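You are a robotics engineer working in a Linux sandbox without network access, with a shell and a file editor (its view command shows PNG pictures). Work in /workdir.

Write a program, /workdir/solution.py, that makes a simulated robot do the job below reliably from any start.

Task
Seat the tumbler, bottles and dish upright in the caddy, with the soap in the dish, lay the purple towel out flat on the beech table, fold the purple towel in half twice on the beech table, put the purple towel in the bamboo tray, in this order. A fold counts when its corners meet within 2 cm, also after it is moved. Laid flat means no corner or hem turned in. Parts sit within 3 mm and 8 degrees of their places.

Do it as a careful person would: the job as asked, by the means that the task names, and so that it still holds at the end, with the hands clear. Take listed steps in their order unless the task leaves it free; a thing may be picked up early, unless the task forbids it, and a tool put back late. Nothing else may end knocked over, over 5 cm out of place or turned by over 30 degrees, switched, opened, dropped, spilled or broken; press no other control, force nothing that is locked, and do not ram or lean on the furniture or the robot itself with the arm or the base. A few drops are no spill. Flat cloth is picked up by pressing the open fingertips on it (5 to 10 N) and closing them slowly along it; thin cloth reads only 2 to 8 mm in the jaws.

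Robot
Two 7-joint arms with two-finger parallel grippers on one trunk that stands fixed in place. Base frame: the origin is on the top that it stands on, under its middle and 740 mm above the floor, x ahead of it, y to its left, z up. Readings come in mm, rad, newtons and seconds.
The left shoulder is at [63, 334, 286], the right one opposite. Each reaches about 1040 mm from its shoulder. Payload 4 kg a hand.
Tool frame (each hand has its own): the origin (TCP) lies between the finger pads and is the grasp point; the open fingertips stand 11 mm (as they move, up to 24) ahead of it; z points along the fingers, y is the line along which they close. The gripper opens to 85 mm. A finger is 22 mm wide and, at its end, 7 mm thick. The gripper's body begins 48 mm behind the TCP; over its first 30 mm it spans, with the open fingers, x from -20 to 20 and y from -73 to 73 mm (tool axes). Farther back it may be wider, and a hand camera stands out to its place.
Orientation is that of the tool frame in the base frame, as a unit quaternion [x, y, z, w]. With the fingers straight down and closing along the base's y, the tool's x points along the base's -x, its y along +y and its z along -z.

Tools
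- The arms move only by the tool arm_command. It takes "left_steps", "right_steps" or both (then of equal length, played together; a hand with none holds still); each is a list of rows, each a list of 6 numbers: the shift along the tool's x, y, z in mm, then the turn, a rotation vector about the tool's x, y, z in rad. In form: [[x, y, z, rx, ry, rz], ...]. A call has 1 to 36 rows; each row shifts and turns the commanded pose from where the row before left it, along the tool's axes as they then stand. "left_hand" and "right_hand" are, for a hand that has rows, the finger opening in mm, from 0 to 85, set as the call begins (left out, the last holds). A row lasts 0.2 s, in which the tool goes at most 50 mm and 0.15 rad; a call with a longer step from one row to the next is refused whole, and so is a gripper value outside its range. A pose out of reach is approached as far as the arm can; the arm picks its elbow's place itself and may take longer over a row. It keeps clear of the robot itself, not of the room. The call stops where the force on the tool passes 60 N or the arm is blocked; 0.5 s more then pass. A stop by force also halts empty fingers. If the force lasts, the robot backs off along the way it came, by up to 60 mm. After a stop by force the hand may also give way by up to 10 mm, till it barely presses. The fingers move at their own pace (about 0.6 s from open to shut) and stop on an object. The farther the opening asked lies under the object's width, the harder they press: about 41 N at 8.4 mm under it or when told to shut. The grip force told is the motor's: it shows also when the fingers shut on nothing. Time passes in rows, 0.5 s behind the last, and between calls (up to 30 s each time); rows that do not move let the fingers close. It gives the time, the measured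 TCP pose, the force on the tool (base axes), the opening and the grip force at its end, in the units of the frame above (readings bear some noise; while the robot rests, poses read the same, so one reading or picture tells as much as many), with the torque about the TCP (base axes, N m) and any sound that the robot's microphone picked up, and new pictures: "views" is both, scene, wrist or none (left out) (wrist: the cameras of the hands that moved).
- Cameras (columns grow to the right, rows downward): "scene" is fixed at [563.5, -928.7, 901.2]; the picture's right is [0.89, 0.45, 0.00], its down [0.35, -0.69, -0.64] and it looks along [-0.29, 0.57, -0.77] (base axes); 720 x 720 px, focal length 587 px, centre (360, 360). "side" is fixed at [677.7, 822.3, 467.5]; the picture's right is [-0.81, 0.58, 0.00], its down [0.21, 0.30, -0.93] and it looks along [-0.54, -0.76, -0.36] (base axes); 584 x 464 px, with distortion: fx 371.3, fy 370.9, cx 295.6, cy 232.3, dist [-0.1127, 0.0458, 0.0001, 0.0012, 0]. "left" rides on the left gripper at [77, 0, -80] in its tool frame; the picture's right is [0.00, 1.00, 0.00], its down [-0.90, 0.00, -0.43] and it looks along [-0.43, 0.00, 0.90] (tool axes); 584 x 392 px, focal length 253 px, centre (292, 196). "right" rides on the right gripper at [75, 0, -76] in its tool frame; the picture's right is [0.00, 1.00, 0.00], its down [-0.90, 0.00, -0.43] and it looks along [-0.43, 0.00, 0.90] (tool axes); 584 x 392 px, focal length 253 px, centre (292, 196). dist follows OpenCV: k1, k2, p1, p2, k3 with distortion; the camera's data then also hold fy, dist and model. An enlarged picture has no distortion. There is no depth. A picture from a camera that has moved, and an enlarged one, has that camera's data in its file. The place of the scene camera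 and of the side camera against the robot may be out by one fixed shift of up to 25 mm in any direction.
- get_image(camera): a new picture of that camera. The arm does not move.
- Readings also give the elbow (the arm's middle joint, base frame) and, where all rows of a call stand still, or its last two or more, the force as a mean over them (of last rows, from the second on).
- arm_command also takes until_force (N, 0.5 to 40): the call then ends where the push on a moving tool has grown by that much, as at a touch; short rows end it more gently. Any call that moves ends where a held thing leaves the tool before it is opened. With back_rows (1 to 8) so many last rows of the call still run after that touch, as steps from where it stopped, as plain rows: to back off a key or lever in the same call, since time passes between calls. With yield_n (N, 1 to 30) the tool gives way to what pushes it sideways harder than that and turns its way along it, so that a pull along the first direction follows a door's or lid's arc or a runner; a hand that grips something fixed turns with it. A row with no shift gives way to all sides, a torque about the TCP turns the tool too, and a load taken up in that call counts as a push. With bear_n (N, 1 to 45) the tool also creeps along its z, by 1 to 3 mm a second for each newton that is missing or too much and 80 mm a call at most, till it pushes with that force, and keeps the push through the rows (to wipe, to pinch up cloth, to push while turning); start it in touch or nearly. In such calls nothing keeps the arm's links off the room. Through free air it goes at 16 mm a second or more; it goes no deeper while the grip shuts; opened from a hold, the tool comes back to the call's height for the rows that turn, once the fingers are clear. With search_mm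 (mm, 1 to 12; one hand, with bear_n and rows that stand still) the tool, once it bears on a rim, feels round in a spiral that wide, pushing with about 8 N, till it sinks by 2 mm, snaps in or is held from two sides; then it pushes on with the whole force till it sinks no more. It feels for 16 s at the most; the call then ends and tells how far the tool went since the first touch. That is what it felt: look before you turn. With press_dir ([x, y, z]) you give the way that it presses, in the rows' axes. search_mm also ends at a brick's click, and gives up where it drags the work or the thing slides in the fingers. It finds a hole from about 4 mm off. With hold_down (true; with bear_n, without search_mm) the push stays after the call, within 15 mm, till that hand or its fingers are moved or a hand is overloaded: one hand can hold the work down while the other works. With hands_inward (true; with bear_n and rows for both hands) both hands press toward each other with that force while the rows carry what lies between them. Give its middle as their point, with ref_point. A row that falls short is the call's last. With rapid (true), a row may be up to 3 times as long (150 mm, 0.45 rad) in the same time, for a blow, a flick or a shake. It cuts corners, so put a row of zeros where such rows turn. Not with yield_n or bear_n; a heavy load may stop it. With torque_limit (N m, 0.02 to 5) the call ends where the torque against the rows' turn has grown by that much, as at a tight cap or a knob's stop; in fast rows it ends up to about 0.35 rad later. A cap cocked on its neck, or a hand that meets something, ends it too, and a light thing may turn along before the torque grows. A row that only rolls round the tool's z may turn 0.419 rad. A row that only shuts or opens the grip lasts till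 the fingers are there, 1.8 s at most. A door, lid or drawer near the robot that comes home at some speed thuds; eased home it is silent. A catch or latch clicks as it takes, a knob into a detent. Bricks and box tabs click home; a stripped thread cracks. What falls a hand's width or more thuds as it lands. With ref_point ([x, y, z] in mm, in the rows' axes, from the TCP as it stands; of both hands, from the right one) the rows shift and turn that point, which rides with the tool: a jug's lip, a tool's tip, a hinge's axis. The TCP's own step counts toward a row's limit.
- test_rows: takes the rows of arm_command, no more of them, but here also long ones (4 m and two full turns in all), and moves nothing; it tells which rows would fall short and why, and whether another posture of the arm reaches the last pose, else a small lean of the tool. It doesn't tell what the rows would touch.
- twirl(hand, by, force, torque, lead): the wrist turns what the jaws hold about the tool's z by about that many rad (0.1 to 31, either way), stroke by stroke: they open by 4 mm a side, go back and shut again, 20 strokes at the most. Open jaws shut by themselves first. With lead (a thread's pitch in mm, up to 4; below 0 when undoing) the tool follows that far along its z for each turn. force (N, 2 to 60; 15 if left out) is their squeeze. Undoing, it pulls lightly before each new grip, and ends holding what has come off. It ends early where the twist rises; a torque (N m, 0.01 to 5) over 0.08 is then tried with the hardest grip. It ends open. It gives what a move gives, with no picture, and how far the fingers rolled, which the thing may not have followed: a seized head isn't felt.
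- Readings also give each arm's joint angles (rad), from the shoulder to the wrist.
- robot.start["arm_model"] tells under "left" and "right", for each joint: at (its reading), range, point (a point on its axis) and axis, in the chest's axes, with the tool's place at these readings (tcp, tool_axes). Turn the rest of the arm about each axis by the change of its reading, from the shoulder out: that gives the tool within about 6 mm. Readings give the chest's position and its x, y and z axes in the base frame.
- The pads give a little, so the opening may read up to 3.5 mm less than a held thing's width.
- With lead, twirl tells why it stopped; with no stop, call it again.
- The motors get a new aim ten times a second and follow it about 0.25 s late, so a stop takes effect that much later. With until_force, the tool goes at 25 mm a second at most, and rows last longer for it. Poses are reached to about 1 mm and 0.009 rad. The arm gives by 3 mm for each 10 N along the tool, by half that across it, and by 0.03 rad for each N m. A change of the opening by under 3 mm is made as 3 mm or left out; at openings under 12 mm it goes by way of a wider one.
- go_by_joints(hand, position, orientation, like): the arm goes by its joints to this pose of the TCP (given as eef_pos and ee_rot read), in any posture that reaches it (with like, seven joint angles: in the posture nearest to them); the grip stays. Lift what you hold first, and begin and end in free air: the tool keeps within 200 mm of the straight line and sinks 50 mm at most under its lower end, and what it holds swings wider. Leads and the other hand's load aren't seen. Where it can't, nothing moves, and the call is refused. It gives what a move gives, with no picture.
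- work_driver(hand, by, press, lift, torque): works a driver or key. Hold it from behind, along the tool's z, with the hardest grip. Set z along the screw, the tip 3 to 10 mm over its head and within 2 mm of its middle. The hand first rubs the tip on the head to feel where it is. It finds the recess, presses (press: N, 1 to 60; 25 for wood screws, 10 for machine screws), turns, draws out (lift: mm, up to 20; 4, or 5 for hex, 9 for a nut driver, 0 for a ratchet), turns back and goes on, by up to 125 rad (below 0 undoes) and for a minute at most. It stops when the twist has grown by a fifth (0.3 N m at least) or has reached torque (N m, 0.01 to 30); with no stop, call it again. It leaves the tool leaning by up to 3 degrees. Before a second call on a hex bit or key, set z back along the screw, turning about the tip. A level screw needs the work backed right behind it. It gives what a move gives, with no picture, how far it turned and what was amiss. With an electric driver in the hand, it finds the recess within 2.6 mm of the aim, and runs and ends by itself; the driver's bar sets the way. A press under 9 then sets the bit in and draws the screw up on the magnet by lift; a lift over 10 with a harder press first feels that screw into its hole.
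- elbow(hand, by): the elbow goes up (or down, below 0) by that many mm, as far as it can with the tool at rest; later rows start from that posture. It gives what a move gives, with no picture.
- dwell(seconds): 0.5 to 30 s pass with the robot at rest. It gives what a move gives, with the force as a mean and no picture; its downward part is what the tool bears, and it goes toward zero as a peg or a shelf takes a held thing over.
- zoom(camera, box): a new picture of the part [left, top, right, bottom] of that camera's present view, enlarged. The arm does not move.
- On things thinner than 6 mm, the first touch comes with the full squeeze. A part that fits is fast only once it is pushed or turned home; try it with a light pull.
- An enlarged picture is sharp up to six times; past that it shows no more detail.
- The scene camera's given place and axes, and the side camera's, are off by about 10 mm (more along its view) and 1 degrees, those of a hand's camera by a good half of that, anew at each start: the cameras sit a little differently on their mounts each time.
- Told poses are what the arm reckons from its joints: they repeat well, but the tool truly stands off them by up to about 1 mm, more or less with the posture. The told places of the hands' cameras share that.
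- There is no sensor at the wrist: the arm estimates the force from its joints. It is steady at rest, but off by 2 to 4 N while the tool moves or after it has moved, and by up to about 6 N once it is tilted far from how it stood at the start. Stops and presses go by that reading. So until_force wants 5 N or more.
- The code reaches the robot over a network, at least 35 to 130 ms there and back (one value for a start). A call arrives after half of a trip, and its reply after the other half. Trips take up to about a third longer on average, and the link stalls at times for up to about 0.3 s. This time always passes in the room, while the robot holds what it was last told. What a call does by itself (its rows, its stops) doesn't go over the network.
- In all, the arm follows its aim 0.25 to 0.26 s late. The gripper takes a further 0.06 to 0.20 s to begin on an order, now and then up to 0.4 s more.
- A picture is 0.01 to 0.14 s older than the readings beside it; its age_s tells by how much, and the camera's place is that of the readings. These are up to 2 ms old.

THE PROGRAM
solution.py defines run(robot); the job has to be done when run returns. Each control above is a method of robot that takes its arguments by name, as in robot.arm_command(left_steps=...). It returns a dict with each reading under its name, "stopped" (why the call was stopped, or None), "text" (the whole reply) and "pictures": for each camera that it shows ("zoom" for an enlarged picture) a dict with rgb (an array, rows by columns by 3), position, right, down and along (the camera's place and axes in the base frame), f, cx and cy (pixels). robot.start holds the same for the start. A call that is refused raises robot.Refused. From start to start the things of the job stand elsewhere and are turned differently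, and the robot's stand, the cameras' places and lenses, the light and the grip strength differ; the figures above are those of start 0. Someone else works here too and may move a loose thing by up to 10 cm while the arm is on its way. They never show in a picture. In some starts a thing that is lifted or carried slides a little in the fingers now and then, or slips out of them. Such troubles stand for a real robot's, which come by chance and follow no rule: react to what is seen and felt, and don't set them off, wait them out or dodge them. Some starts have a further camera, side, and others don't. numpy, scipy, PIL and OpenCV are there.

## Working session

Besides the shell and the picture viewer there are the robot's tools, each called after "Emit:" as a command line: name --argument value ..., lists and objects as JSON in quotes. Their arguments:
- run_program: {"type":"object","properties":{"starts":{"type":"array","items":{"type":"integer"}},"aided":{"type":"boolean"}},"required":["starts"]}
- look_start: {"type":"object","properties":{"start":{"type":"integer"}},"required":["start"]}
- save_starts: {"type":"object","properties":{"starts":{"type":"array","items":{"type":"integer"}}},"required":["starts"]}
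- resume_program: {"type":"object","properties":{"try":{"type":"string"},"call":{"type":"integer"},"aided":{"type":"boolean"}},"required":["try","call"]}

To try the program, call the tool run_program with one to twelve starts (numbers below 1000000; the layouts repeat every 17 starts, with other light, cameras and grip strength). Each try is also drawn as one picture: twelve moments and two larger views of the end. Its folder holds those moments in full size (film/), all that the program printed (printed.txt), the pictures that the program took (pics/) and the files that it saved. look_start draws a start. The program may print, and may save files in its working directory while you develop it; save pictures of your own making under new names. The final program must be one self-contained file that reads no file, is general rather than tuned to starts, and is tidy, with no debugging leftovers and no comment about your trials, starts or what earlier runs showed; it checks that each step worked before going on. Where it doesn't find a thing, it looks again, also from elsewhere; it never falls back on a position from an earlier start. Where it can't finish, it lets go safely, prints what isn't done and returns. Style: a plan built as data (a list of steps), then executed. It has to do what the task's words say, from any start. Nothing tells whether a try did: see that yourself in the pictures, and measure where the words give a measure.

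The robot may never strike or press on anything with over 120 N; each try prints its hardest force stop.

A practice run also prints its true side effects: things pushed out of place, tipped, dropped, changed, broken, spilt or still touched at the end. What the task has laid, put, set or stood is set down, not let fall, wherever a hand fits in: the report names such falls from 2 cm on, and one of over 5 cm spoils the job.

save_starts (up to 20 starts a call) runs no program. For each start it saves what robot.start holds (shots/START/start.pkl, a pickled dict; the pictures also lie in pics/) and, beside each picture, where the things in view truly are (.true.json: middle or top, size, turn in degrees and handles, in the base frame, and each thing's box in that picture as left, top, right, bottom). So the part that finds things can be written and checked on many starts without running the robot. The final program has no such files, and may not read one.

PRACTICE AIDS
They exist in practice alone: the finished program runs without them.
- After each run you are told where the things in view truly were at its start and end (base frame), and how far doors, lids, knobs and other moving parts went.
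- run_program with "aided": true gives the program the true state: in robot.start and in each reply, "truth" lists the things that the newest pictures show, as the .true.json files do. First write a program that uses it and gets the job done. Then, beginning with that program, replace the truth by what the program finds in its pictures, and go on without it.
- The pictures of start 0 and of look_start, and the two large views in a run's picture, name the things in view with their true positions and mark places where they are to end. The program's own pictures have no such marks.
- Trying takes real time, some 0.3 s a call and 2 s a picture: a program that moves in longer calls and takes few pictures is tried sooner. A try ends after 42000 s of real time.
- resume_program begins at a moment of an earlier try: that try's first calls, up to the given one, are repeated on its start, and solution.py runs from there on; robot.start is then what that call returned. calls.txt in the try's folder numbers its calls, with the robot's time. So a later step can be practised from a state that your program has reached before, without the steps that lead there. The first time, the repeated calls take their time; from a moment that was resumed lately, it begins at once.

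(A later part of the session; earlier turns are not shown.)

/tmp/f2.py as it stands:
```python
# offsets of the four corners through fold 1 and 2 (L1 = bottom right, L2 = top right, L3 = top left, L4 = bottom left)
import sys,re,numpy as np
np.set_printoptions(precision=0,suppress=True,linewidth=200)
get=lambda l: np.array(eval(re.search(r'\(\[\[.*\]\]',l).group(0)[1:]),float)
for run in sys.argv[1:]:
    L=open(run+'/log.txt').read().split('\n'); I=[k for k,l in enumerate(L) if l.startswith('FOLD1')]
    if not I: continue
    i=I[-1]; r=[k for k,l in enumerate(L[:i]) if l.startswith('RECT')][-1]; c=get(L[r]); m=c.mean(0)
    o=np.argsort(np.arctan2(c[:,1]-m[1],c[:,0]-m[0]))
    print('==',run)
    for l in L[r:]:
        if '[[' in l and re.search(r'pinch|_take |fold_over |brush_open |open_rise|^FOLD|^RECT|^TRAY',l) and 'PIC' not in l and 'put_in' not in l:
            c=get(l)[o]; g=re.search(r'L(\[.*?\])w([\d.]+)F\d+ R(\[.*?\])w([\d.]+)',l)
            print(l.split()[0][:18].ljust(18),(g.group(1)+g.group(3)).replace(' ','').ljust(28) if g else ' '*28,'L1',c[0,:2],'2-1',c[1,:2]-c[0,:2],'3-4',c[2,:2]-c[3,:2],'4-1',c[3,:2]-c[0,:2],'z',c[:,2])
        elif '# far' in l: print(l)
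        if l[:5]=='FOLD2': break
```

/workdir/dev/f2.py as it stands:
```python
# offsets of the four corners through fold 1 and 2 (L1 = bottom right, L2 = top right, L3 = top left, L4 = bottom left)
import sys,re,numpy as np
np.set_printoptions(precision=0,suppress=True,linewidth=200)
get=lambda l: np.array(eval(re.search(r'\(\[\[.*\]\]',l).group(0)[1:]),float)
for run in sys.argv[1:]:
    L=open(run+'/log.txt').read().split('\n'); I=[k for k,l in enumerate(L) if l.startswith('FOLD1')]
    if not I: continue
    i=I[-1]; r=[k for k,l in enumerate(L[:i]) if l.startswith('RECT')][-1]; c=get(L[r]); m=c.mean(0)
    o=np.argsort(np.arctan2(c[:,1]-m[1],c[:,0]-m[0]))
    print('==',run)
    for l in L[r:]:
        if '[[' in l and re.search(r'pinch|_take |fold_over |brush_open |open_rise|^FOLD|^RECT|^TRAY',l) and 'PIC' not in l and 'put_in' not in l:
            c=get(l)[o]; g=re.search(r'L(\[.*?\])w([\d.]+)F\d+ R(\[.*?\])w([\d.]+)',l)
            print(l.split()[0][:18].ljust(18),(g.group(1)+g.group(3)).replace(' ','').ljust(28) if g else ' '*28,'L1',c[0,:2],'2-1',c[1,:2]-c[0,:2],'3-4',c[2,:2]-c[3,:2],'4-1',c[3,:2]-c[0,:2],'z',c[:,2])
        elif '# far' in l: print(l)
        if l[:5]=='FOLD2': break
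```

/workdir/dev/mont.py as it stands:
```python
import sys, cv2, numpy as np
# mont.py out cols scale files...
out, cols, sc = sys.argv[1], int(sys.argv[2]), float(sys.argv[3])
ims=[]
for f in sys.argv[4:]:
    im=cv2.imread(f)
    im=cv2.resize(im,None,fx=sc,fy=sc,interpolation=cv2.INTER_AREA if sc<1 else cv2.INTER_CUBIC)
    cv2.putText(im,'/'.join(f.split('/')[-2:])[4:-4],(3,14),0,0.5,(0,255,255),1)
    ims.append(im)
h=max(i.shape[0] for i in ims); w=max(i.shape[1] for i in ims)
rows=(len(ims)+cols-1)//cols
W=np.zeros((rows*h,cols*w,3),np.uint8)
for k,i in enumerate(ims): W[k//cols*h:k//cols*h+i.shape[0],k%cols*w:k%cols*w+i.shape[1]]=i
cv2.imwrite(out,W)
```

```bash
cd /workdir/runs; for d in 021_* 022_*; do awk -v d=$d '/^RECT True/{f=1} /^FOLD2/{f=0} f && /fold_over_take/ {print d, prev; print d, $0} {if ($0 ~ /take_pinch/) prev=$0}' $d/log.txt | sed 's/(\[\[.*//; s/\[[^]]*\]//g' ; done; grep -h -A3 "080_drape_pinch t154\|074_drape_pinch t154\|085_drape_pinch t179" 01[0-9]_*/log.txt 02*/log.txt | cut -c1-100; sed -n '/^217_take_pinch/,/^221/p' 022_start19/log.txt | cut -c1-170; sed -n '/^389_take_pinch/,/^393/p' 022_start22/log.txt | cut -c1-170
```

```text
021_start0 085_take_pinch t206 Lw4.8F10 Rw5.3F10 
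021_start0 086_fold_over_take t210 Lw4.8F3 Rw4.8F2 
021_start0 111_take_pinch t245 Lw7.1F11 Rw8.7F12 
021_start0 112_fold_over_take t247 Lw6.4F2 Rw8.5F3 
021_start11 085_take_pinch t208 Lw5.3F10 Rw6.5F9 
021_start11 086_fold_over_take t211 Lw4.3F1 Rw6.0F1 
021_start11 110_take_pinch t246 Lw7.9F11 Rw9.1F15 
021_start11 111_fold_over_take t248 Lw6.7F3 Rw7.9F2 
021_start3 091_take_pinch t216 Lw6.8F9 Rw4.5F10 
021_start3 092_fold_over_take t220 Lw6.5F4 Rw4.5F2 
021_start3 120_take_pinch t256 Lw8.8F16 Rw8.5F11 
021_start3 121_fold_over_take t259 Lw6.8F1 Rw7.2F2 
021_start8 123_take_pinch t268 Lw6.1F10 Rw6.1F10 
021_start8 124_fold_over_take t272 Lw5.8F1 Rw6.1F2 
021_start8 152_take_pinch t309 Lw7.0F11 Rw9.0F12 
021_start8 153_fold_over_take t312 Lw6.7F1 Rw7.7F2 
022_start17 226_take_pinch t441 Lw6.5F10 Rw13.0F9 
022_start17 227_fold_over_take t445 Lw6.5F1 Rw6.5F1 
022_start17 247_take_pinch t481 Lw7.9F13 Rw9.7F12 
022_start17 248_fold_over_take t484 Lw7.6F1 Rw8.3F1 
022_start19 220_take_pinch t439 Lw6.4F13 
022_start19 221_fold_over_take t443 Lw6.4F1 Rw4.8F2 
022_start19 242_take_pinch t480 Lw6.8F11 Rw8.8F11 
022_start19 243_fold_over_take t482 Lw6.0F1 Rw7.6F1 
022_start20 229_take_pinch t446 Lw5.2F13 Rw7.6F11 
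022_start20 230_fold_over_take t450 Lw5.2F2 Rw7.2F2 
022_start20 250_take_pinch t486 Lw8.8F12 Rw8.8F12 
022_start20 251_fold_over_take t488 Lw8.5F3 Rw8.5F3 
022_start22 392_take_pinch t783 Rw6.2F13 
022_start22 393_fold_over_take t786 Lw4.7F2 Rw5.1F2 
022_start22 414_take_pinch t825 Lw9.0F11 Rw8.6F12 
022_start22 415_fold_over_take t828 Lw8.6F3 Rw8.2F1 
085_drape_pinch t179 L[546, -190, 28]w0.0F7 R[107, -158, 32]w3.2F10 ([[586,61,3],[127,51,3],[68,-164
TROUBLE the jaws caught no cloth
086_flatten_scene PIC scene
087_put_down_release t183 R[108, -159, 32]w85.2F2 ([[586,61,3],[127,51,3],[70,-189,5],[559,-233,3]],
--
074_drape_pinch t154 L[292, -48, 27]w1.1F9 R[416, -180, 30]w9.6F8 ([[257,-61,3],[576,218,9],[337,191
TROUBLE the jaws caught no cloth
075_flatten_scene PIC scene
076_put_down_release t157 L[292, -48, 28]w85.1F1 R[417, -180, 31]w85.1F2 ([[253,-64,3],[576,218,9],[
--
085_drape_pinch t179 L[291, -48, 31]w60.3F1 R[416, -183, 31]w60.3F1 ([[253,-64,3],[576,218,9],[337,1
086_drape_pinch t181 L[291, -49, 27]w0.0F8 R[418, -184, 30]w9.6F9 ([[251,-74,3],[575,216,9],[334,186
TROUBLE the jaws caught no cloth
087_flatten_scene PIC scene
--
080_drape_pinch t154 L[264, -45, 28]w2.7F9 R[395, -235, 32]w4.1F9 ([[347,160,3],[356,-269,10],[238,-
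081_flatten_drape t159 L[623, 74, 491]w2.7F3 R[627, -160, 489]w3.2F4 ([[609,-226,44],[615,-149,415],
082_drape_scene PIC scene
083_flatten_drape t165 L[145, 70, 36]w2.7F4 R[151, -149, 38]w3.2F12 ([[571,-224,3],[172,-144,3],[130
217_take_pinch t434 L[541, 69, 27]w3.2F11 R[539, -194, 27]w4.8F9 ([[540,-205,20],[94,-209,3],[93,88,3],[540,66,34]],0.95)  
218_take_pinch t435 L[539, 73, 21]w64.0F1 ([[540,-205,20],[94,-209,3],[93,88,3],[565,71,29]],0.97)  
219_take_pinch t436 L[540, 72, 19]w64.8F10 ([[540,-205,20],[94,-209,3],[93,88,3],[566,71,28]],0.97)  
220_take_pinch t439 L[539, 71, 26]w6.4F13 ([[540,-205,20],[95,-200,3],[109,96,3],[539,72,26]],0.94)  
221_fold_over_take t443 L[544, 76, 204]w6.4F1 R[544, -187, 205]w4.8F2 ([[545,-198,198],[289,-185,3],[308,112,3],[545,77,203]],0.56)  
389_take_pinch t777 L[540, 70, 26]w4.7F10 R[540, -194, 27]w2.7F8 ([[541,-202,35],[84,-200,3],[98,94,6],[540,80,17]],0.94)  
390_take_pinch t779 R[538, -194, 21]w64.0F2 ([[564,-185,26],[85,-200,3],[98,94,6],[540,80,17]],0.97)  
391_take_pinch t780 R[538, -195, 19]w65.1F9 ([[564,-185,24],[85,-200,3],[98,94,6],[540,80,17]],0.97)  
392_take_pinch t783 R[537, -194, 26]w6.2F13 ([[538,-183,33],[115,-216,3],[103,80,6],[540,80,17]],0.92)  
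393_fold_over_take t786 L[545, 77, 205]w4.7F2 R[546, -186, 205]w5.1F2 ([[546,-175,212],[311,-227,3],[289,68,6],[545,87,196]],0.57)  
```

```bash
cd /workdir/runs; ls 022_start17/*corners_meet.png 022_start20/*corners_meet.png 022_start19/*corners_meet.png | tr '\n' ' '; python3 ../dev/mont.py /tmp/m.png 4 0.6 $(for s in 17 20 19; do ls 022_start$s/*corners_meet.png | tail -4; done); grep -h "^TRAY\|^FOLD2" 022_start{17,19,20}/log.txt
```

```text
022_start17/241_<genexpr>_corners_meet.png 022_start17/243_<genexpr>_corners_meet.png 022_start17/262_is_quartered_corners_meet.png 022_start17/264_closeup_corners_meet.png 022_start17/286_is_in_tray_corners_meet.png 022_start17/288_closeup_corners_meet.png 022_start19/236_<genexpr>_corners_meet.png 022_start19/238_<genexpr>_corners_meet.png 022_start19/257_is_quartered_corners_meet.png 022_start19/259_closeup_corners_meet.png 022_start19/281_is_in_tray_corners_meet.png 022_start19/283_closeup_corners_meet.png 022_start20/244_<genexpr>_corners_meet.png 022_start20/246_<genexpr>_corners_meet.png 022_start20/265_is_quartered_corners_meet.png 022_start20/267_closeup_corners_meet.png 022_start20/289_is_in_tray_corners_meet.png 022_start20/291_closeup_corners_meet.png FOLD2 True ([[279, -183, 9], [283, -175, 3], [283, -173, 23], [283, -190, 19]], 0.27) [9, 17, 15]
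TRAY True ([[257, 222, 15], [257, 226, 9], [259, 236, 29], [256, 221, 24]], 0.23) [4, 15, 14]
FOLD2 False ([[297, -180, 6], [292, -172, 3], [307, -164, 27], [292, -181, 15]], 0.27) [9, 23, 19]
TRAY False ([[257, 187, 14], [255, 189, 9], [266, 204, 34], [256, 185, 22]], 0.25) [3, 21, 19]
FOLD2 True ([[301, -183, 10], [295, -176, 3], [290, -169, 24], [288, -186, 16]], 0.28) [9, 17, 18]
TRAY False ([[282, 189, 18], [276, 193, 9], [269, 208, 31], [269, 190, 22]], 0.22) [7, 18, 23]
```

View /tmp/m.png

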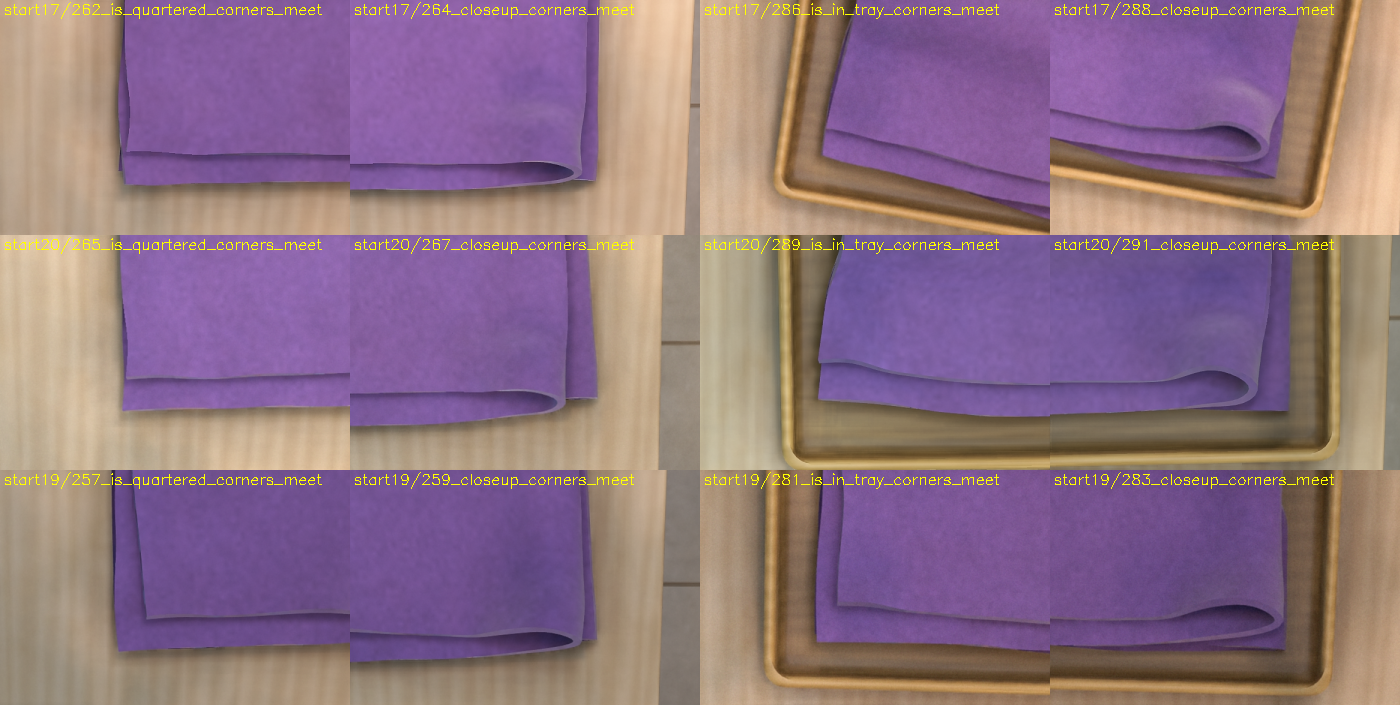

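```bash
cd /workdir/runs; python3 /tmp/f2.py 021_start0 021_start11 021_start3 021_start8 2>&1 | grep "==\|fold_over_take\|# far\|^FOLD\|_fold_len\|_fold_acr\|folds_fold" | cut -c1-170; cat ../dev/x21.py | head -70
```

```text
== 021_start0
086_fold_over_take [548,84,205][546,-180,205]   L1 [ 291. -196.] 2-1 [256.   2.] 3-4 [260.  -8.] 4-1 [ -3. 298.] z [  3. 198. 202.   3.]
   # far [ 283.5 -194.8] [285.1 101. ] shifts [-2.1 -5.5  0. ] [-12.9  -5.7   0. ]
091_fold_lengthwis [341,77,46][352,-187,45]     L1 [ 291. -196.] 2-1 [62. -5.] 3-4 [ 55. -15.] 4-1 [ -4. 298.] z [ 3. 38. 43.  3.]
FOLD1                                           L1 [ 291. -196.] 2-1 [ 6. -7.] 3-4 [ -2. -16.] 4-1 [ -3. 298.] z [3. 9. 9. 3.]
112_fold_over_take [302,-17,117][501,-7,112]    L1 [ 295. -174.] 2-1 [ 8. -8.] 3-4 [ 2. -2.] 4-1 [ -5. 159.] z [  3.   9. 128.  92.]
   # far [ 541.7 -170. ] [ 294.3 -187. ] shifts [ 6.2 -6.1  0. ] [ 6.4 -9.3  0. ]
116_fold_across_fo [312,-109,57][510,-95,57]    L1 [ 295. -174.] 2-1 [ 8. -8.] 3-4 [ 2. -1.] 4-1 [ 5. 66.] z [ 3. 10. 68. 32.]
FOLD2                                           L1 [ 295. -174.] 2-1 [ 7. -8.] 3-4 [  1. -15.] 4-1 [11.  6.] z [ 3.  8. 20. 26.]
== 021_start11
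086_fold_over_take [545,93,199][544,-168,201]   L1 [ 285. -193.] 2-1 [261.   8.] 3-4 [278.   5.] 4-1 [ -6. 295.] z [  4. 182. 160.   7.]
   # far [ 281.5 -194.4] [277.2 100. ] shifts [ -4.5 -17.6   0. ] [-20.3 -18.1   0. ]
090_fold_lengthwis [338,76,46][354,-184,45]     L1 [ 285. -193.] 2-1 [70. -8.] 3-4 [ 76. -13.] 4-1 [ -6. 295.] z [ 4. 27. 14.  7.]
FOLD1                                           L1 [ 285. -193.] 2-1 [ 14. -10.] 3-4 [ -4. -18.] 4-1 [ -6. 295.] z [ 4. 11. 10.  5.]
111_fold_over_take [295,-16,116][492,0,112]     L1 [ 283. -170.] 2-1 [ 15. -13.] 3-4 [ 1. -2.] 4-1 [  0. 156.] z [  4.  11. 128.  93.]
   # far [ 532.2 -171.1] [ 283.5 -186. ] shifts [  3.  -12.7   0. ] [ 2.8 -9.4  0. ]
115_fold_across_fo [303,-108,56][499,-96,57]    L1 [ 283. -170.] 2-1 [ 15. -13.] 3-4 [ 1. -2.] 4-1 [ 8. 63.] z [ 4. 11. 69. 35.]
FOLD2                                           L1 [ 283. -170.] 2-1 [ 14. -13.] 3-4 [  5. -17.] 4-1 [8. 6.] z [ 4.  8. 19. 25.]
== 021_start3
092_fold_over_take [546,78,203][547,-184,205]   L1 [ 273. -185.] 2-1 [274.  -9.] 3-4 [262. -22.] 4-1 [ 12. 295.] z [  3. 181. 198.   5.]
   # far [ 268.  -184.2] [282.  111.3] shifts [-19.1   2.2   0. ] [-16.1   2.3   0. ]
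096_fold_lengthwis [337,81,45][336,-181,45]     L1 [ 273. -185.] 2-1 [64. -6.] 3-4 [ 53. -19.] 4-1 [ 12. 295.] z [ 3. 21. 41.  5.]
FOLD1                                           L1 [ 273. -185.] 2-1 [23. -7.] 3-4 [ -4. -15.] 4-1 [ 12. 295.] z [ 3. 17.  8.  3.]
121_fold_over_take [295,-5,113][491,-8,112]     L1 [ 280. -167.] 2-1 [23. -5.] 3-4 [ 2. -2.] 4-1 [  1. 164.] z [  3.  16. 127.  91.]
   # far [ 531.8 -166.5] [ 278.4 -177.9] shifts [ 4.3 -3.3  0. ] [  4.5 -11.4   0. ]
125_fold_across_fo [300,-100,56][495,-90,56]    L1 [ 280. -167.] 2-1 [22. -5.] 3-4 [ 1. -2.] 4-1 [ 6. 69.] z [ 3. 14. 70. 34.]
FOLD2                                           L1 [ 280. -167.] 2-1 [21. -5.] 3-4 [  2. -15.] 4-1 [ 7. 13.] z [ 3.  9. 18. 23.]
== 021_start8
124_fold_over_take [551,32,188][548,-230,190]   L1 [ 289. -246.] 2-1 [259.  -2.] 3-4 [261. -10.] 4-1 [  2. 297.] z [  3. 167. 166.   5.]
   # far [ 289.3 -244.5] [287.   49.9] shifts [ 3.6 -8.2  0. ] [-11.   -8.5   0. ]
128_fold_lengthwis [366,24,47][379,-236,46]     L1 [ 289. -246.] 2-1 [90. -8.] 3-4 [ 76. -17.] 4-1 [  2. 297.] z [ 3. 23. 25.  5.]
FOLD1                                           L1 [ 288. -246.] 2-1 [16. -8.] 3-4 [  8. -19.] 4-1 [  3. 297.] z [ 3. 10. 11.  4.]
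153_fold_over_take [307,-63,115][508,-64,113]   L1 [ 294. -223.] 2-1 [ 18. -11.] 3-4 [10. -2.] 4-1 [ -3. 161.] z [  3.  10. 128.  93.]
   # far [ 545.7 -226.1] [ 296.7 -239.9] shifts [ 5.7 -6.   0. ] [  6.  -14.4   0. ]
157_fold_across_fo [314,-163,56][513,-150,57]   L1 [ 294. -223.] 2-1 [ 18. -11.] 3-4 [10. -2.] 4-1 [ 5. 62.] z [ 3. 10. 69. 34.]
FOLD2                                           L1 [ 289. -202.] 2-1 [ 13. -17.] 3-4 [ 5. -8.] 4-1 [6. 0.] z [ 3.  9. 14. 23.]

def NOTE(*a):
    log('   #', *a)
    if a[0] == 'TROUBLE' and not isinstance(a[1], Trouble): log(traceback.format_exc())
def scene(arms): arms.call('get_image', camera='scene')
def side(arms):
    try: arms.call('get_image', camera='side')
    except Trouble: pass
def LOOK(arms):
    side(arms)
    if 'fold_lengthwise' in callers(): jaws(arms, 90, 40)
def jaws(arms, r=45, ahead=5):
    for h in HANDS: arms.view(h, arms.position(h) + ahead * arms.axes(h)[:, 2] + CUBE * (r, 15, 25))
_carry = TowelWork.carry
def carry(self, paths, **k):
    _carry(self, paths, **k)
    if {'fold_over', 'put_in'} & set(callers()): side(self.arms)
TowelWork.carry = carry
_tt = TowelWork.take_tip
def take_tip(self, hand):
    d = _tt(self, hand); log('TIP', hand, round(d)); return d
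TowelWork.take_tip = take_tip
def named(name):
    f = getattr(TowelWork, name)
    def g(self, *a, **k):
        if callers()[-1] == 'spread': print(name, end=' ')
        return f(self, *a, **k)
    setattr(TowelWork, name, g)
for n in ('open_up', 'drape', 'draw_back'): named(n)
def gaps(arms):
    c = np.array(own(arms)[0], float); d = lambda i, j: int(round(length(c[i, :2] - c[j, :2])))
    return [d(0, 1), d(2, 3), max(d(0, 2), d(0, 3), d(1, 2), d(1, 3))]
def setup(robot):
    arms = Arms(robot); w = TowelWork(arms); cd = truth(arms, 'caddy')[0]
    return arms, w, Thing(CADDY, np.r_[cd['centre'][:2], 6.], turn((0, 0, cd['yaw'] + 90)))
ORDER = {}
def flatten(w, limit):
    for attempt in range(8):
        if w.arms.state['time'] > limit and w.outline().area < 90000: return False
        try: w.spread()
        except Trouble as t:
            log('TROUBLE', t); print('trouble', str(t)[:50], end=' '); scene(w.arms); w.put_down()
        flat = w.is_flat(); log('RECT', flat, w.outline().rectangle(), int(w.outline().area), own(w.arms))
        if flat: return True
        if w.arms.state['time'] > limit + 130: return False
def folds(w):
    arms = w.arms
    for name, act, check in (('FOLD1', w.fold_lengthwise, w.is_halved), ('FOLD2', w.fold_across, w.is_quartered), ('TRAY', w.put_in, w.is_in_tray)):
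        act(); ok = check(); g = gaps(arms); log(name, ok, own(arms), g); print(name, ok, g, end='; ')
        if max(g[:2]) > 40 or name == 'FOLD2' and g[2] > 45: return
        closeup(w)
def closeup(w):
    arms = w.arms; q = w.outline(12).quadrangle()[0]; hand = LEFT if q[1] > 50 else RIGHT
    arms.move({hand: arms.reachable(hand, (*(q + (30, 20)), 170), 225)}); arms.view(hand, np.r_[q, 10] + CUBE * (55, 55, 10))
STAGED = (0.8, 0.6, 0.4, 0.2, 0)
def true_corners(arms):
    c = np.array([t for t in truth(arms, 'towel') if 'own_corners' in t][0]['own_corners'], float)[:, :2]; m = c.mean(axis=0)
    return c[np.argsort(np.arctan2(*(c - m).T[::-1]))]
def drag(w, front):
    arms = w.arms; c = true_corners(arms); down, back = {}, {}
    for h, (r, f) in ((RIGHT, c[[0, 1]]), (LEFT, c[[3, 2]])):
        start = (f + (-70, 0) if front else r + (130, 0)) - (0, 20 * SIDE[h]); shift = 566 - f[0] + 15 if front else 58 - r[0]
        p = arms.reachable(h, (*(start + (shift, 0)), CLOTH + 4), arms.pose(h).yaw, direction(90), ahead=FINGERTIP); p = offset(p, (-shift, 0, 0))
        down[h] = [arms.shifted(h, 50 * UP), offset(p, 45 * UP), offset(p, 2 * UP)]; back[h] = np.array([shift, 0, 0])
    arms.move(down, openings={h: 70 for h in HANDS}); arms.grip({h: 70 for h in HANDS}, rows=2, bear_n=7)
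    arms.move({h: offset(arms.pose(h), back[h]) for h in HANDS}, step=10, bear_n=7)
    arms.move({h: arms.shifted(h, 45 * UP) for h in HANDS})
def pinch_tests(w, tests):
    arms = w.arms; w.park_both()
    for n, (W, offL, offR, staged) in enumerate(tests):
```

```bash
cd /workdir/runs; sed -n '/^252_take_tip/,/^387_/p' 022_start22/log.txt | grep -v "PIC\|park_both\|take_tip_sight\|raise_elbow\|put_down_withdraw" | sed 's/,[01]\.[0-9]*)//' | cut -c1-190 | head -90
```

```text
252_take_tip_take_tip t470 L[440, -50, 509]w7.4F3 ([[439,-57,278],[504,-89,548],[400,-116,514],[398,-122,233]]  
254_take_tip_take_tip t476 L[440, -50, 509]w7.0F4 ([[437,-59,278],[516,-40,547],[442,-123,506],[452,-136,225]]  
257_take_tip_take_tip t478 L[440, -50, 506]w7.0F4 ([[435,-60,275],[516,-40,543],[443,-123,503],[451,-137,222]]  
262_take_tip_take_tip t484 R[472, -87, 233]w85.0F2 ([[437,-59,275],[516,-40,544],[443,-122,503],[451,-134,221]]  
263_take_tip_take_tip t487 R[472, -87, 233]w4.7F2 ([[425,-66,275],[516,-39,544],[443,-122,503],[469,-133,220]]  
TIP right 278
264_open_up_hand_over t493 L[441, 61, 595]w5.1F2 R[438, -49, 776]w4.7F2 ([[491,-118,613],[474,106,454],[451,-3,457],[439,-95,779]]  
265_open_up_hand_over t494 L[440, 61, 595]w85.0F2 ([[519,-136,638],[467,105,255],[474,-34,292],[439,-95,778]]  
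266_open_up_hand_over t496 L[441, 108, 612]w85.0F3 ([[517,-47,625],[476,-40,236],[395,-89,294],[439,-95,778]]  
269_take_tip_take_tip t500 R[440, -50, 755]w4.7F1 ([[513,-86,599],[470,-18,215],[434,-78,271],[441,-95,757]]  
274_take_tip_take_tip t505 L[471, -15, 236]w85.0F5 ([[508,-72,597],[479,-34,215],[426,-82,272],[441,-95,757]]  
275_take_tip_take_tip t508 L[471, -15, 236]w2.7F5 ([[512,-71,598],[471,-38,216],[422,-83,272],[441,-95,757]]  
TIP left 521
276_open_up_lay_diagonal t513 L[401, 168, 481]w2.7F3 R[402, -208, 480]w4.3F2 ([[323,-220,363],[407,170,451],[427,155,295],[401,-230,518]]  
277_open_up_lay_diagonal t516 L[293, 315, 349]w2.7F1 R[133, -171, 352]w4.3F2 ([[76,-99,228],[300,333,326],[268,222,163],[131,-166,393]]  
279_open_up_lay_diagonal t523 L[558, 229, 70]w2.7F3 R[399, -258, 41]w4.3F1 ([[285,-150,7],[564,247,47],[347,189,48],[398,-255,84]]  
280_lay_diagonal_release t526 L[558, 229, 69]w85.0F2 ([[278,-160,7],[573,184,45],[356,164,41],[398,-256,84]]  
281_release_rise t528 L[558, 230, 259]w85.0F1 ([[278,-160,7],[573,184,45],[356,164,41],[398,-256,84]]  
282_open_up_lay_by_ear t531 L[310, 13, 262]w85.0F2 ([[278,-160,7],[573,184,45],[356,164,41],[398,-256,84]]  
   # TROUBLE the way is not clear
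285_execute_put_down t533 R[399, -258, 41]w60.5F1 ([[278,-160,7],[573,184,45],[356,164,41],[379,-285,30]]  
294_outline_survey t549 L[400, 251, 330]w85.0F2 R[331, -41, 370]w85.0F2 ([[278,-160,7],[573,184,45],[356,164,41],[377,-284,28]]  
296_outline_survey t552 L[400, 251, 330]w85.0F2 R[444, -32, 420]w85.0F2 ([[278,-160,7],[573,184,45],[356,164,41],[377,-284,28]]  
RECT False (array([396.8, -14.8]), array([ 0.9, -0.4]), array([239.7, 539.4])) 75381 ([[278, -160, 7], [573, 184, 45], [356, 164, 41], [377, -284, 28]], 0.51)
STEP lay the towel out flat 552
   # edges
299_hang_from_pinch t561 L[395, -257, 32]w60.5F2 ([[278,-160,7],[573,184,45],[356,164,41],[376,-285,14]]  
300_hang_from_pinch t562 L[396, -257, 27]w60.5F3 ([[278,-160,7],[573,184,45],[356,164,41],[375,-285,16]]  
301_hang_from_pinch t564 L[396, -259, 30]w16.0F10 ([[284,-174,7],[573,183,45],[355,164,41],[386,-286,27]]  
302_open_up_hang_from t571 L[440, -48, 767]w10.5F4 ([[433,7,642],[474,-119,240],[465,-129,316],[439,-52,797]]  
306_take_tip_take_tip t580 L[440, -50, 729]w10.5F4 ([[448,7,608],[456,-131,202],[448,-139,278],[438,-54,759]]  
311_take_tip_take_tip t586 R[466, -120, 218]w85.0F1 ([[449,5,607],[459,-132,202],[450,-140,279],[439,-54,759]]  
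312_take_tip_take_tip t587 R[466, -121, 218]w2.7F1 ([[430,9,607],[466,-144,203],[445,-150,280],[439,-54,759]]  
TIP right 516
313_open_up_hand_over t593 L[440, 157, 440]w9.0F2 R[440, -49, 775]w2.3F1 ([[446,73,406],[439,-74,791],[412,-51,572],[433,161,406]]  
314_open_up_hand_over t595 L[440, 157, 440]w85.0F2 ([[426,-48,372],[439,-74,791],[438,-40,570],[512,-12,301]]  
315_open_up_hand_over t596 L[439, 204, 457]w85.0F2 ([[450,-28,369],[439,-74,791],[434,-54,571],[505,0,300]]  
318_take_tip_take_tip t600 R[441, -50, 658]w2.3F2 ([[445,-29,252],[440,-75,674],[440,-45,453],[502,12,183]]  
323_take_tip_take_tip t607 L[493, 19, 202]w85.0F4 ([[444,-32,253],[440,-75,674],[440,-45,454],[511,9,184]]  
325_take_tip_take_tip t610 L[493, 19, 202]w2.7F4 ([[427,-30,252],[440,-75,674],[438,-46,453],[494,8,190]]  
TIP left 464
326_open_up_hand_over t616 L[441, -50, 776]w2.3F5 R[439, -235, 473]w2.3F3 ([[432,-150,541],[439,-263,466],[432,-62,306],[441,-61,788]]  
327_open_up_hand_over t617 R[440, -235, 473]w85.0F3 ([[373,-70,538],[440,-2,190],[397,-210,322],[441,-61,788]]  
328_open_up_hand_over t619 R[440, -282, 491]w85.0F2 ([[373,-98,540],[445,-42,188],[513,-130,303],[441,-61,788]]  
331_take_tip_take_tip t622 L[440, -50, 815]w2.3F3 ([[372,-98,581],[411,-13,229],[485,-10,342],[439,-61,827]]  
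336_take_tip_take_tip t629 R[408, -40, 254]w85.0F2 ([[374,-106,580],[407,-15,228],[501,-22,342],[439,-61,827]]  
337_take_tip_take_tip t631 R[408, -40, 254]w2.7F2 ([[376,-108,579],[414,-2,229],[508,-27,342],[439,-61,827]]  
TIP right 562
338_open_up_hand_over t636 L[439, 174, 410]w2.3F2 R[438, -51, 775]w2.7F3 ([[543,32,316],[453,-21,799],[506,-24,611],[439,168,395]]  
339_open_up_hand_over t638 L[439, 175, 410]w85.0F3 ([[466,76,312],[454,-23,796],[558,-119,583],[439,66,224]]  
340_open_up_hand_over t640 L[439, 222, 426]w85.0F3 ([[452,21,303],[454,-22,796],[361,-163,570],[413,-76,210]]  
343_take_tip_take_tip t643 R[441, -50, 785]w2.7F1 ([[499,-22,316],[455,-18,807],[357,-31,573],[433,-41,217]]  
348_take_tip_take_tip t649 L[434, -68, 240]w85.0F4 ([[511,29,319],[457,-20,806],[357,-57,568],[442,-72,221]]  
349_take_tip_take_tip t651 L[434, -67, 240]w2.7F4 ([[523,-16,321],[456,-20,806],[364,-56,566],[433,-89,224]]  
TIP left 545
350_open_up_lay_diagonal t657 L[398, 176, 480]w2.7F2 R[401, -217, 480]w2.7F1 ([[437,98,203],[419,-214,440],[310,-208,303],[404,177,454]]  
351_open_up_lay_diagonal t660 L[299, 336, 351]w2.7F0 R[133, -172, 351]w2.7F3 ([[229,197,91],[148,-194,315],[98,-44,180],[304,352,330]]  
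353_open_up_lay_diagonal t667 L[566, 252, 70]w2.7F1 R[400, -259, 44]w2.7F2 ([[306,167,38],[417,-281,10],[265,-74,5],[572,267,49]]  
354_lay_diagonal_release t670 L[567, 251, 70]w85.0F2 ([[303,160,25],[417,-282,9],[265,-75,5],[570,240,42]]  
355_release_rise t672 L[566, 251, 259]w85.0F2 ([[303,160,25],[417,-282,9],[265,-75,5],[570,240,42]]  
356_open_up_lay_by_ear t675 L[310, 11, 260]w85.0F2 ([[303,160,25],[417,-282,9],[265,-75,5],[570,240,42]]  
358_take_pinch t682 L[307, -66, 26]w60.5F2 ([[303,160,25],[417,-282,9],[265,-75,5],[570,240,42]]  
359_take_pinch t683 L[307, -66, 22]w60.8F9 ([[303,160,25],[417,-282,10],[265,-76,1],[570,240,42]]  
360_take_pinch t689 L[309, -67, 27]w7.0F9 ([[300,159,23],[417,-282,10],[291,-60,1],[578,219,40]]  
361_drape_take t696 L[636, 65, 398]w5.9F4 R[606, -181, 441]w2.7F6 ([[597,-228,-29],[615,-208,406],[637,60,369],[619,54,-50]]  
362_g_drape t702 L[126, 65, 33]w5.9F1 R[92, -178, 40]w2.7F2 ([[542,-224,12],[79,-209,27],[118,65,2],[553,73,3]]  
363_drape_release t703 L[116, 65, 32]w71.0F2 R[82, -177, 45]w69.8F1 ([[542,-224,12],[51,-210,3],[74,75,3],[553,73,3]]  
364_release_rise t706 L[251, 125, 260]w71.0F1 R[249, -238, 260]w69.8F1 ([[542,-224,12],[51,-210,3],[74,75,3],[553,73,3]]  
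365_outline_survey t711 L[400, 251, 330]w71.0F1 R[331, -40, 371]w85.0F1 ([[542,-224,12],[51,-210,3],[74,75,3],[553,73,3]]  
   # oblong [499.8 299.  481.4 285.5] [-17.1] 3.94 [4.8 2.8 4.1 5.4]
RECT False (array([305.7, -67.6]), array([ 1., -0.]), array([497.3, 300. ])) 142973 ([[542, -224, 12], [51, -210, 3], [74, 75, 3], [553, 73, 3]], 1.0)
STEP lay the towel out flat 711
   # edges ([77.0, 79.0], [54.0, -208.0], np.True_) ([77.0, 79.0], [54.0, -208.0], np.True_) ([546.0, -226.0], [555.0, 73.0], np.True_) ([546.0, -226.0], [555.0, 73.0], np.True_)
368_take_pinch t720 L[514, 60, 26]w60.8F1 R[506, -212, 24]w60.1F3 ([[544,-225,3],[51,-210,3],[74,75,3],[553,73,3]]  
369_take_pinch t722 L[515, 59, 22]w61.2F6 R[506, -211, 22]w61.2F11 ([[544,-225,1],[51,-210,3],[74,75,3],[553,73,2]]  
370_take_pinch t725 L[516, 57, 27]w4.3F9 R[508, -210, 27]w4.3F9 ([[520,-225,1],[71,-215,3],[81,80,6],[536,71,3]]  
371_drape_take t730 L[116, 72, 479]w3.9F2 R[112, -193, 479]w4.3F1 ([[125,-203,441],[122,-212,15],[139,81,13],[123,87,437]]  
374_g_drape t739 L[590, 74, 35]w3.9F2 R[591, -192, 36]w4.3F2 ([[603,-202,-2],[151,-209,3],[151,87,6],[597,87,-7]]  
375_drape_release t741 L[620, 74, 35]w69.8F1 R[621, -191, 36]w70.6F1 ([[608,-200,-55],[151,-209,3],[151,87,6],[598,87,-56]]  
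376_release_rise t743 L[619, 134, 259]w69.8F0 R[621, -250, 260]w70.6F1 ([[607,-200,-55],[151,-209,3],[151,87,6],[601,87,-55]]  
377_outline_survey t747 L[401, 251, 331]w69.8F2 R[330, -41, 370]w85.0F1 ([[607,-200,-55],[151,-209,3],[151,87,6],[601,87,-55]]  
RECT False (array([370.1, -58.3]), array([1., 0.]), array([441.7, 297.3])) 128525 ([[607, -200, -55], [151, -209, 3], [151, 87, 6], [601, 87, -55]], 0.92)
STEP lay the towel out flat 747
   # edges ([153.0, 88.0], [153.0, -207.0], np.True_) ([153.0, 88.0], [153.0, -207.0], np.True_) ([588.0, -207.0], [591.0, 88.0], np.True_) ([588.0, -207.0], [591.0, 88.0], np.True_)
380_g_draw_back t755 L[193, 41, 30]w0.0F1 R[196, -155, 30]w0.0F2 ([[607,-200,-55],[151,-209,3],[152,87,6],[600,87,-56]]  
381_g_draw_back t756 L[193, 40, 28]w0.0F8 R[195, -155, 28]w0.0F3 ([[608,-200,-54],[151,-209,3],[152,87,7],[601,87,-56]]  
382_g_draw_back t758 L[104, 40, 29]w0.0F2 R[106, -156, 28]w0.0F2 ([[557,-208,10],[61,-208,3],[63,86,7],[558,89,3]]  
383_draw_back_rise t761 L[251, 101, 259]w0.0F2 R[250, -216, 260]w0.0F2 ([[556,-208,9],[61,-209,3],[63,85,6],[558,89,3]]  
384_outline_survey t765 L[400, 251, 330]w0.0F1 R[330, -40, 370]w85.0F1 ([[556,-208,9],[61,-209,3],[63,85,6],[558,89,3]]  
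   # oblong [497.1 297.1 499.1 293.8] [1.8] 3.21 [1.9 1.7 2.5 4.7]
```

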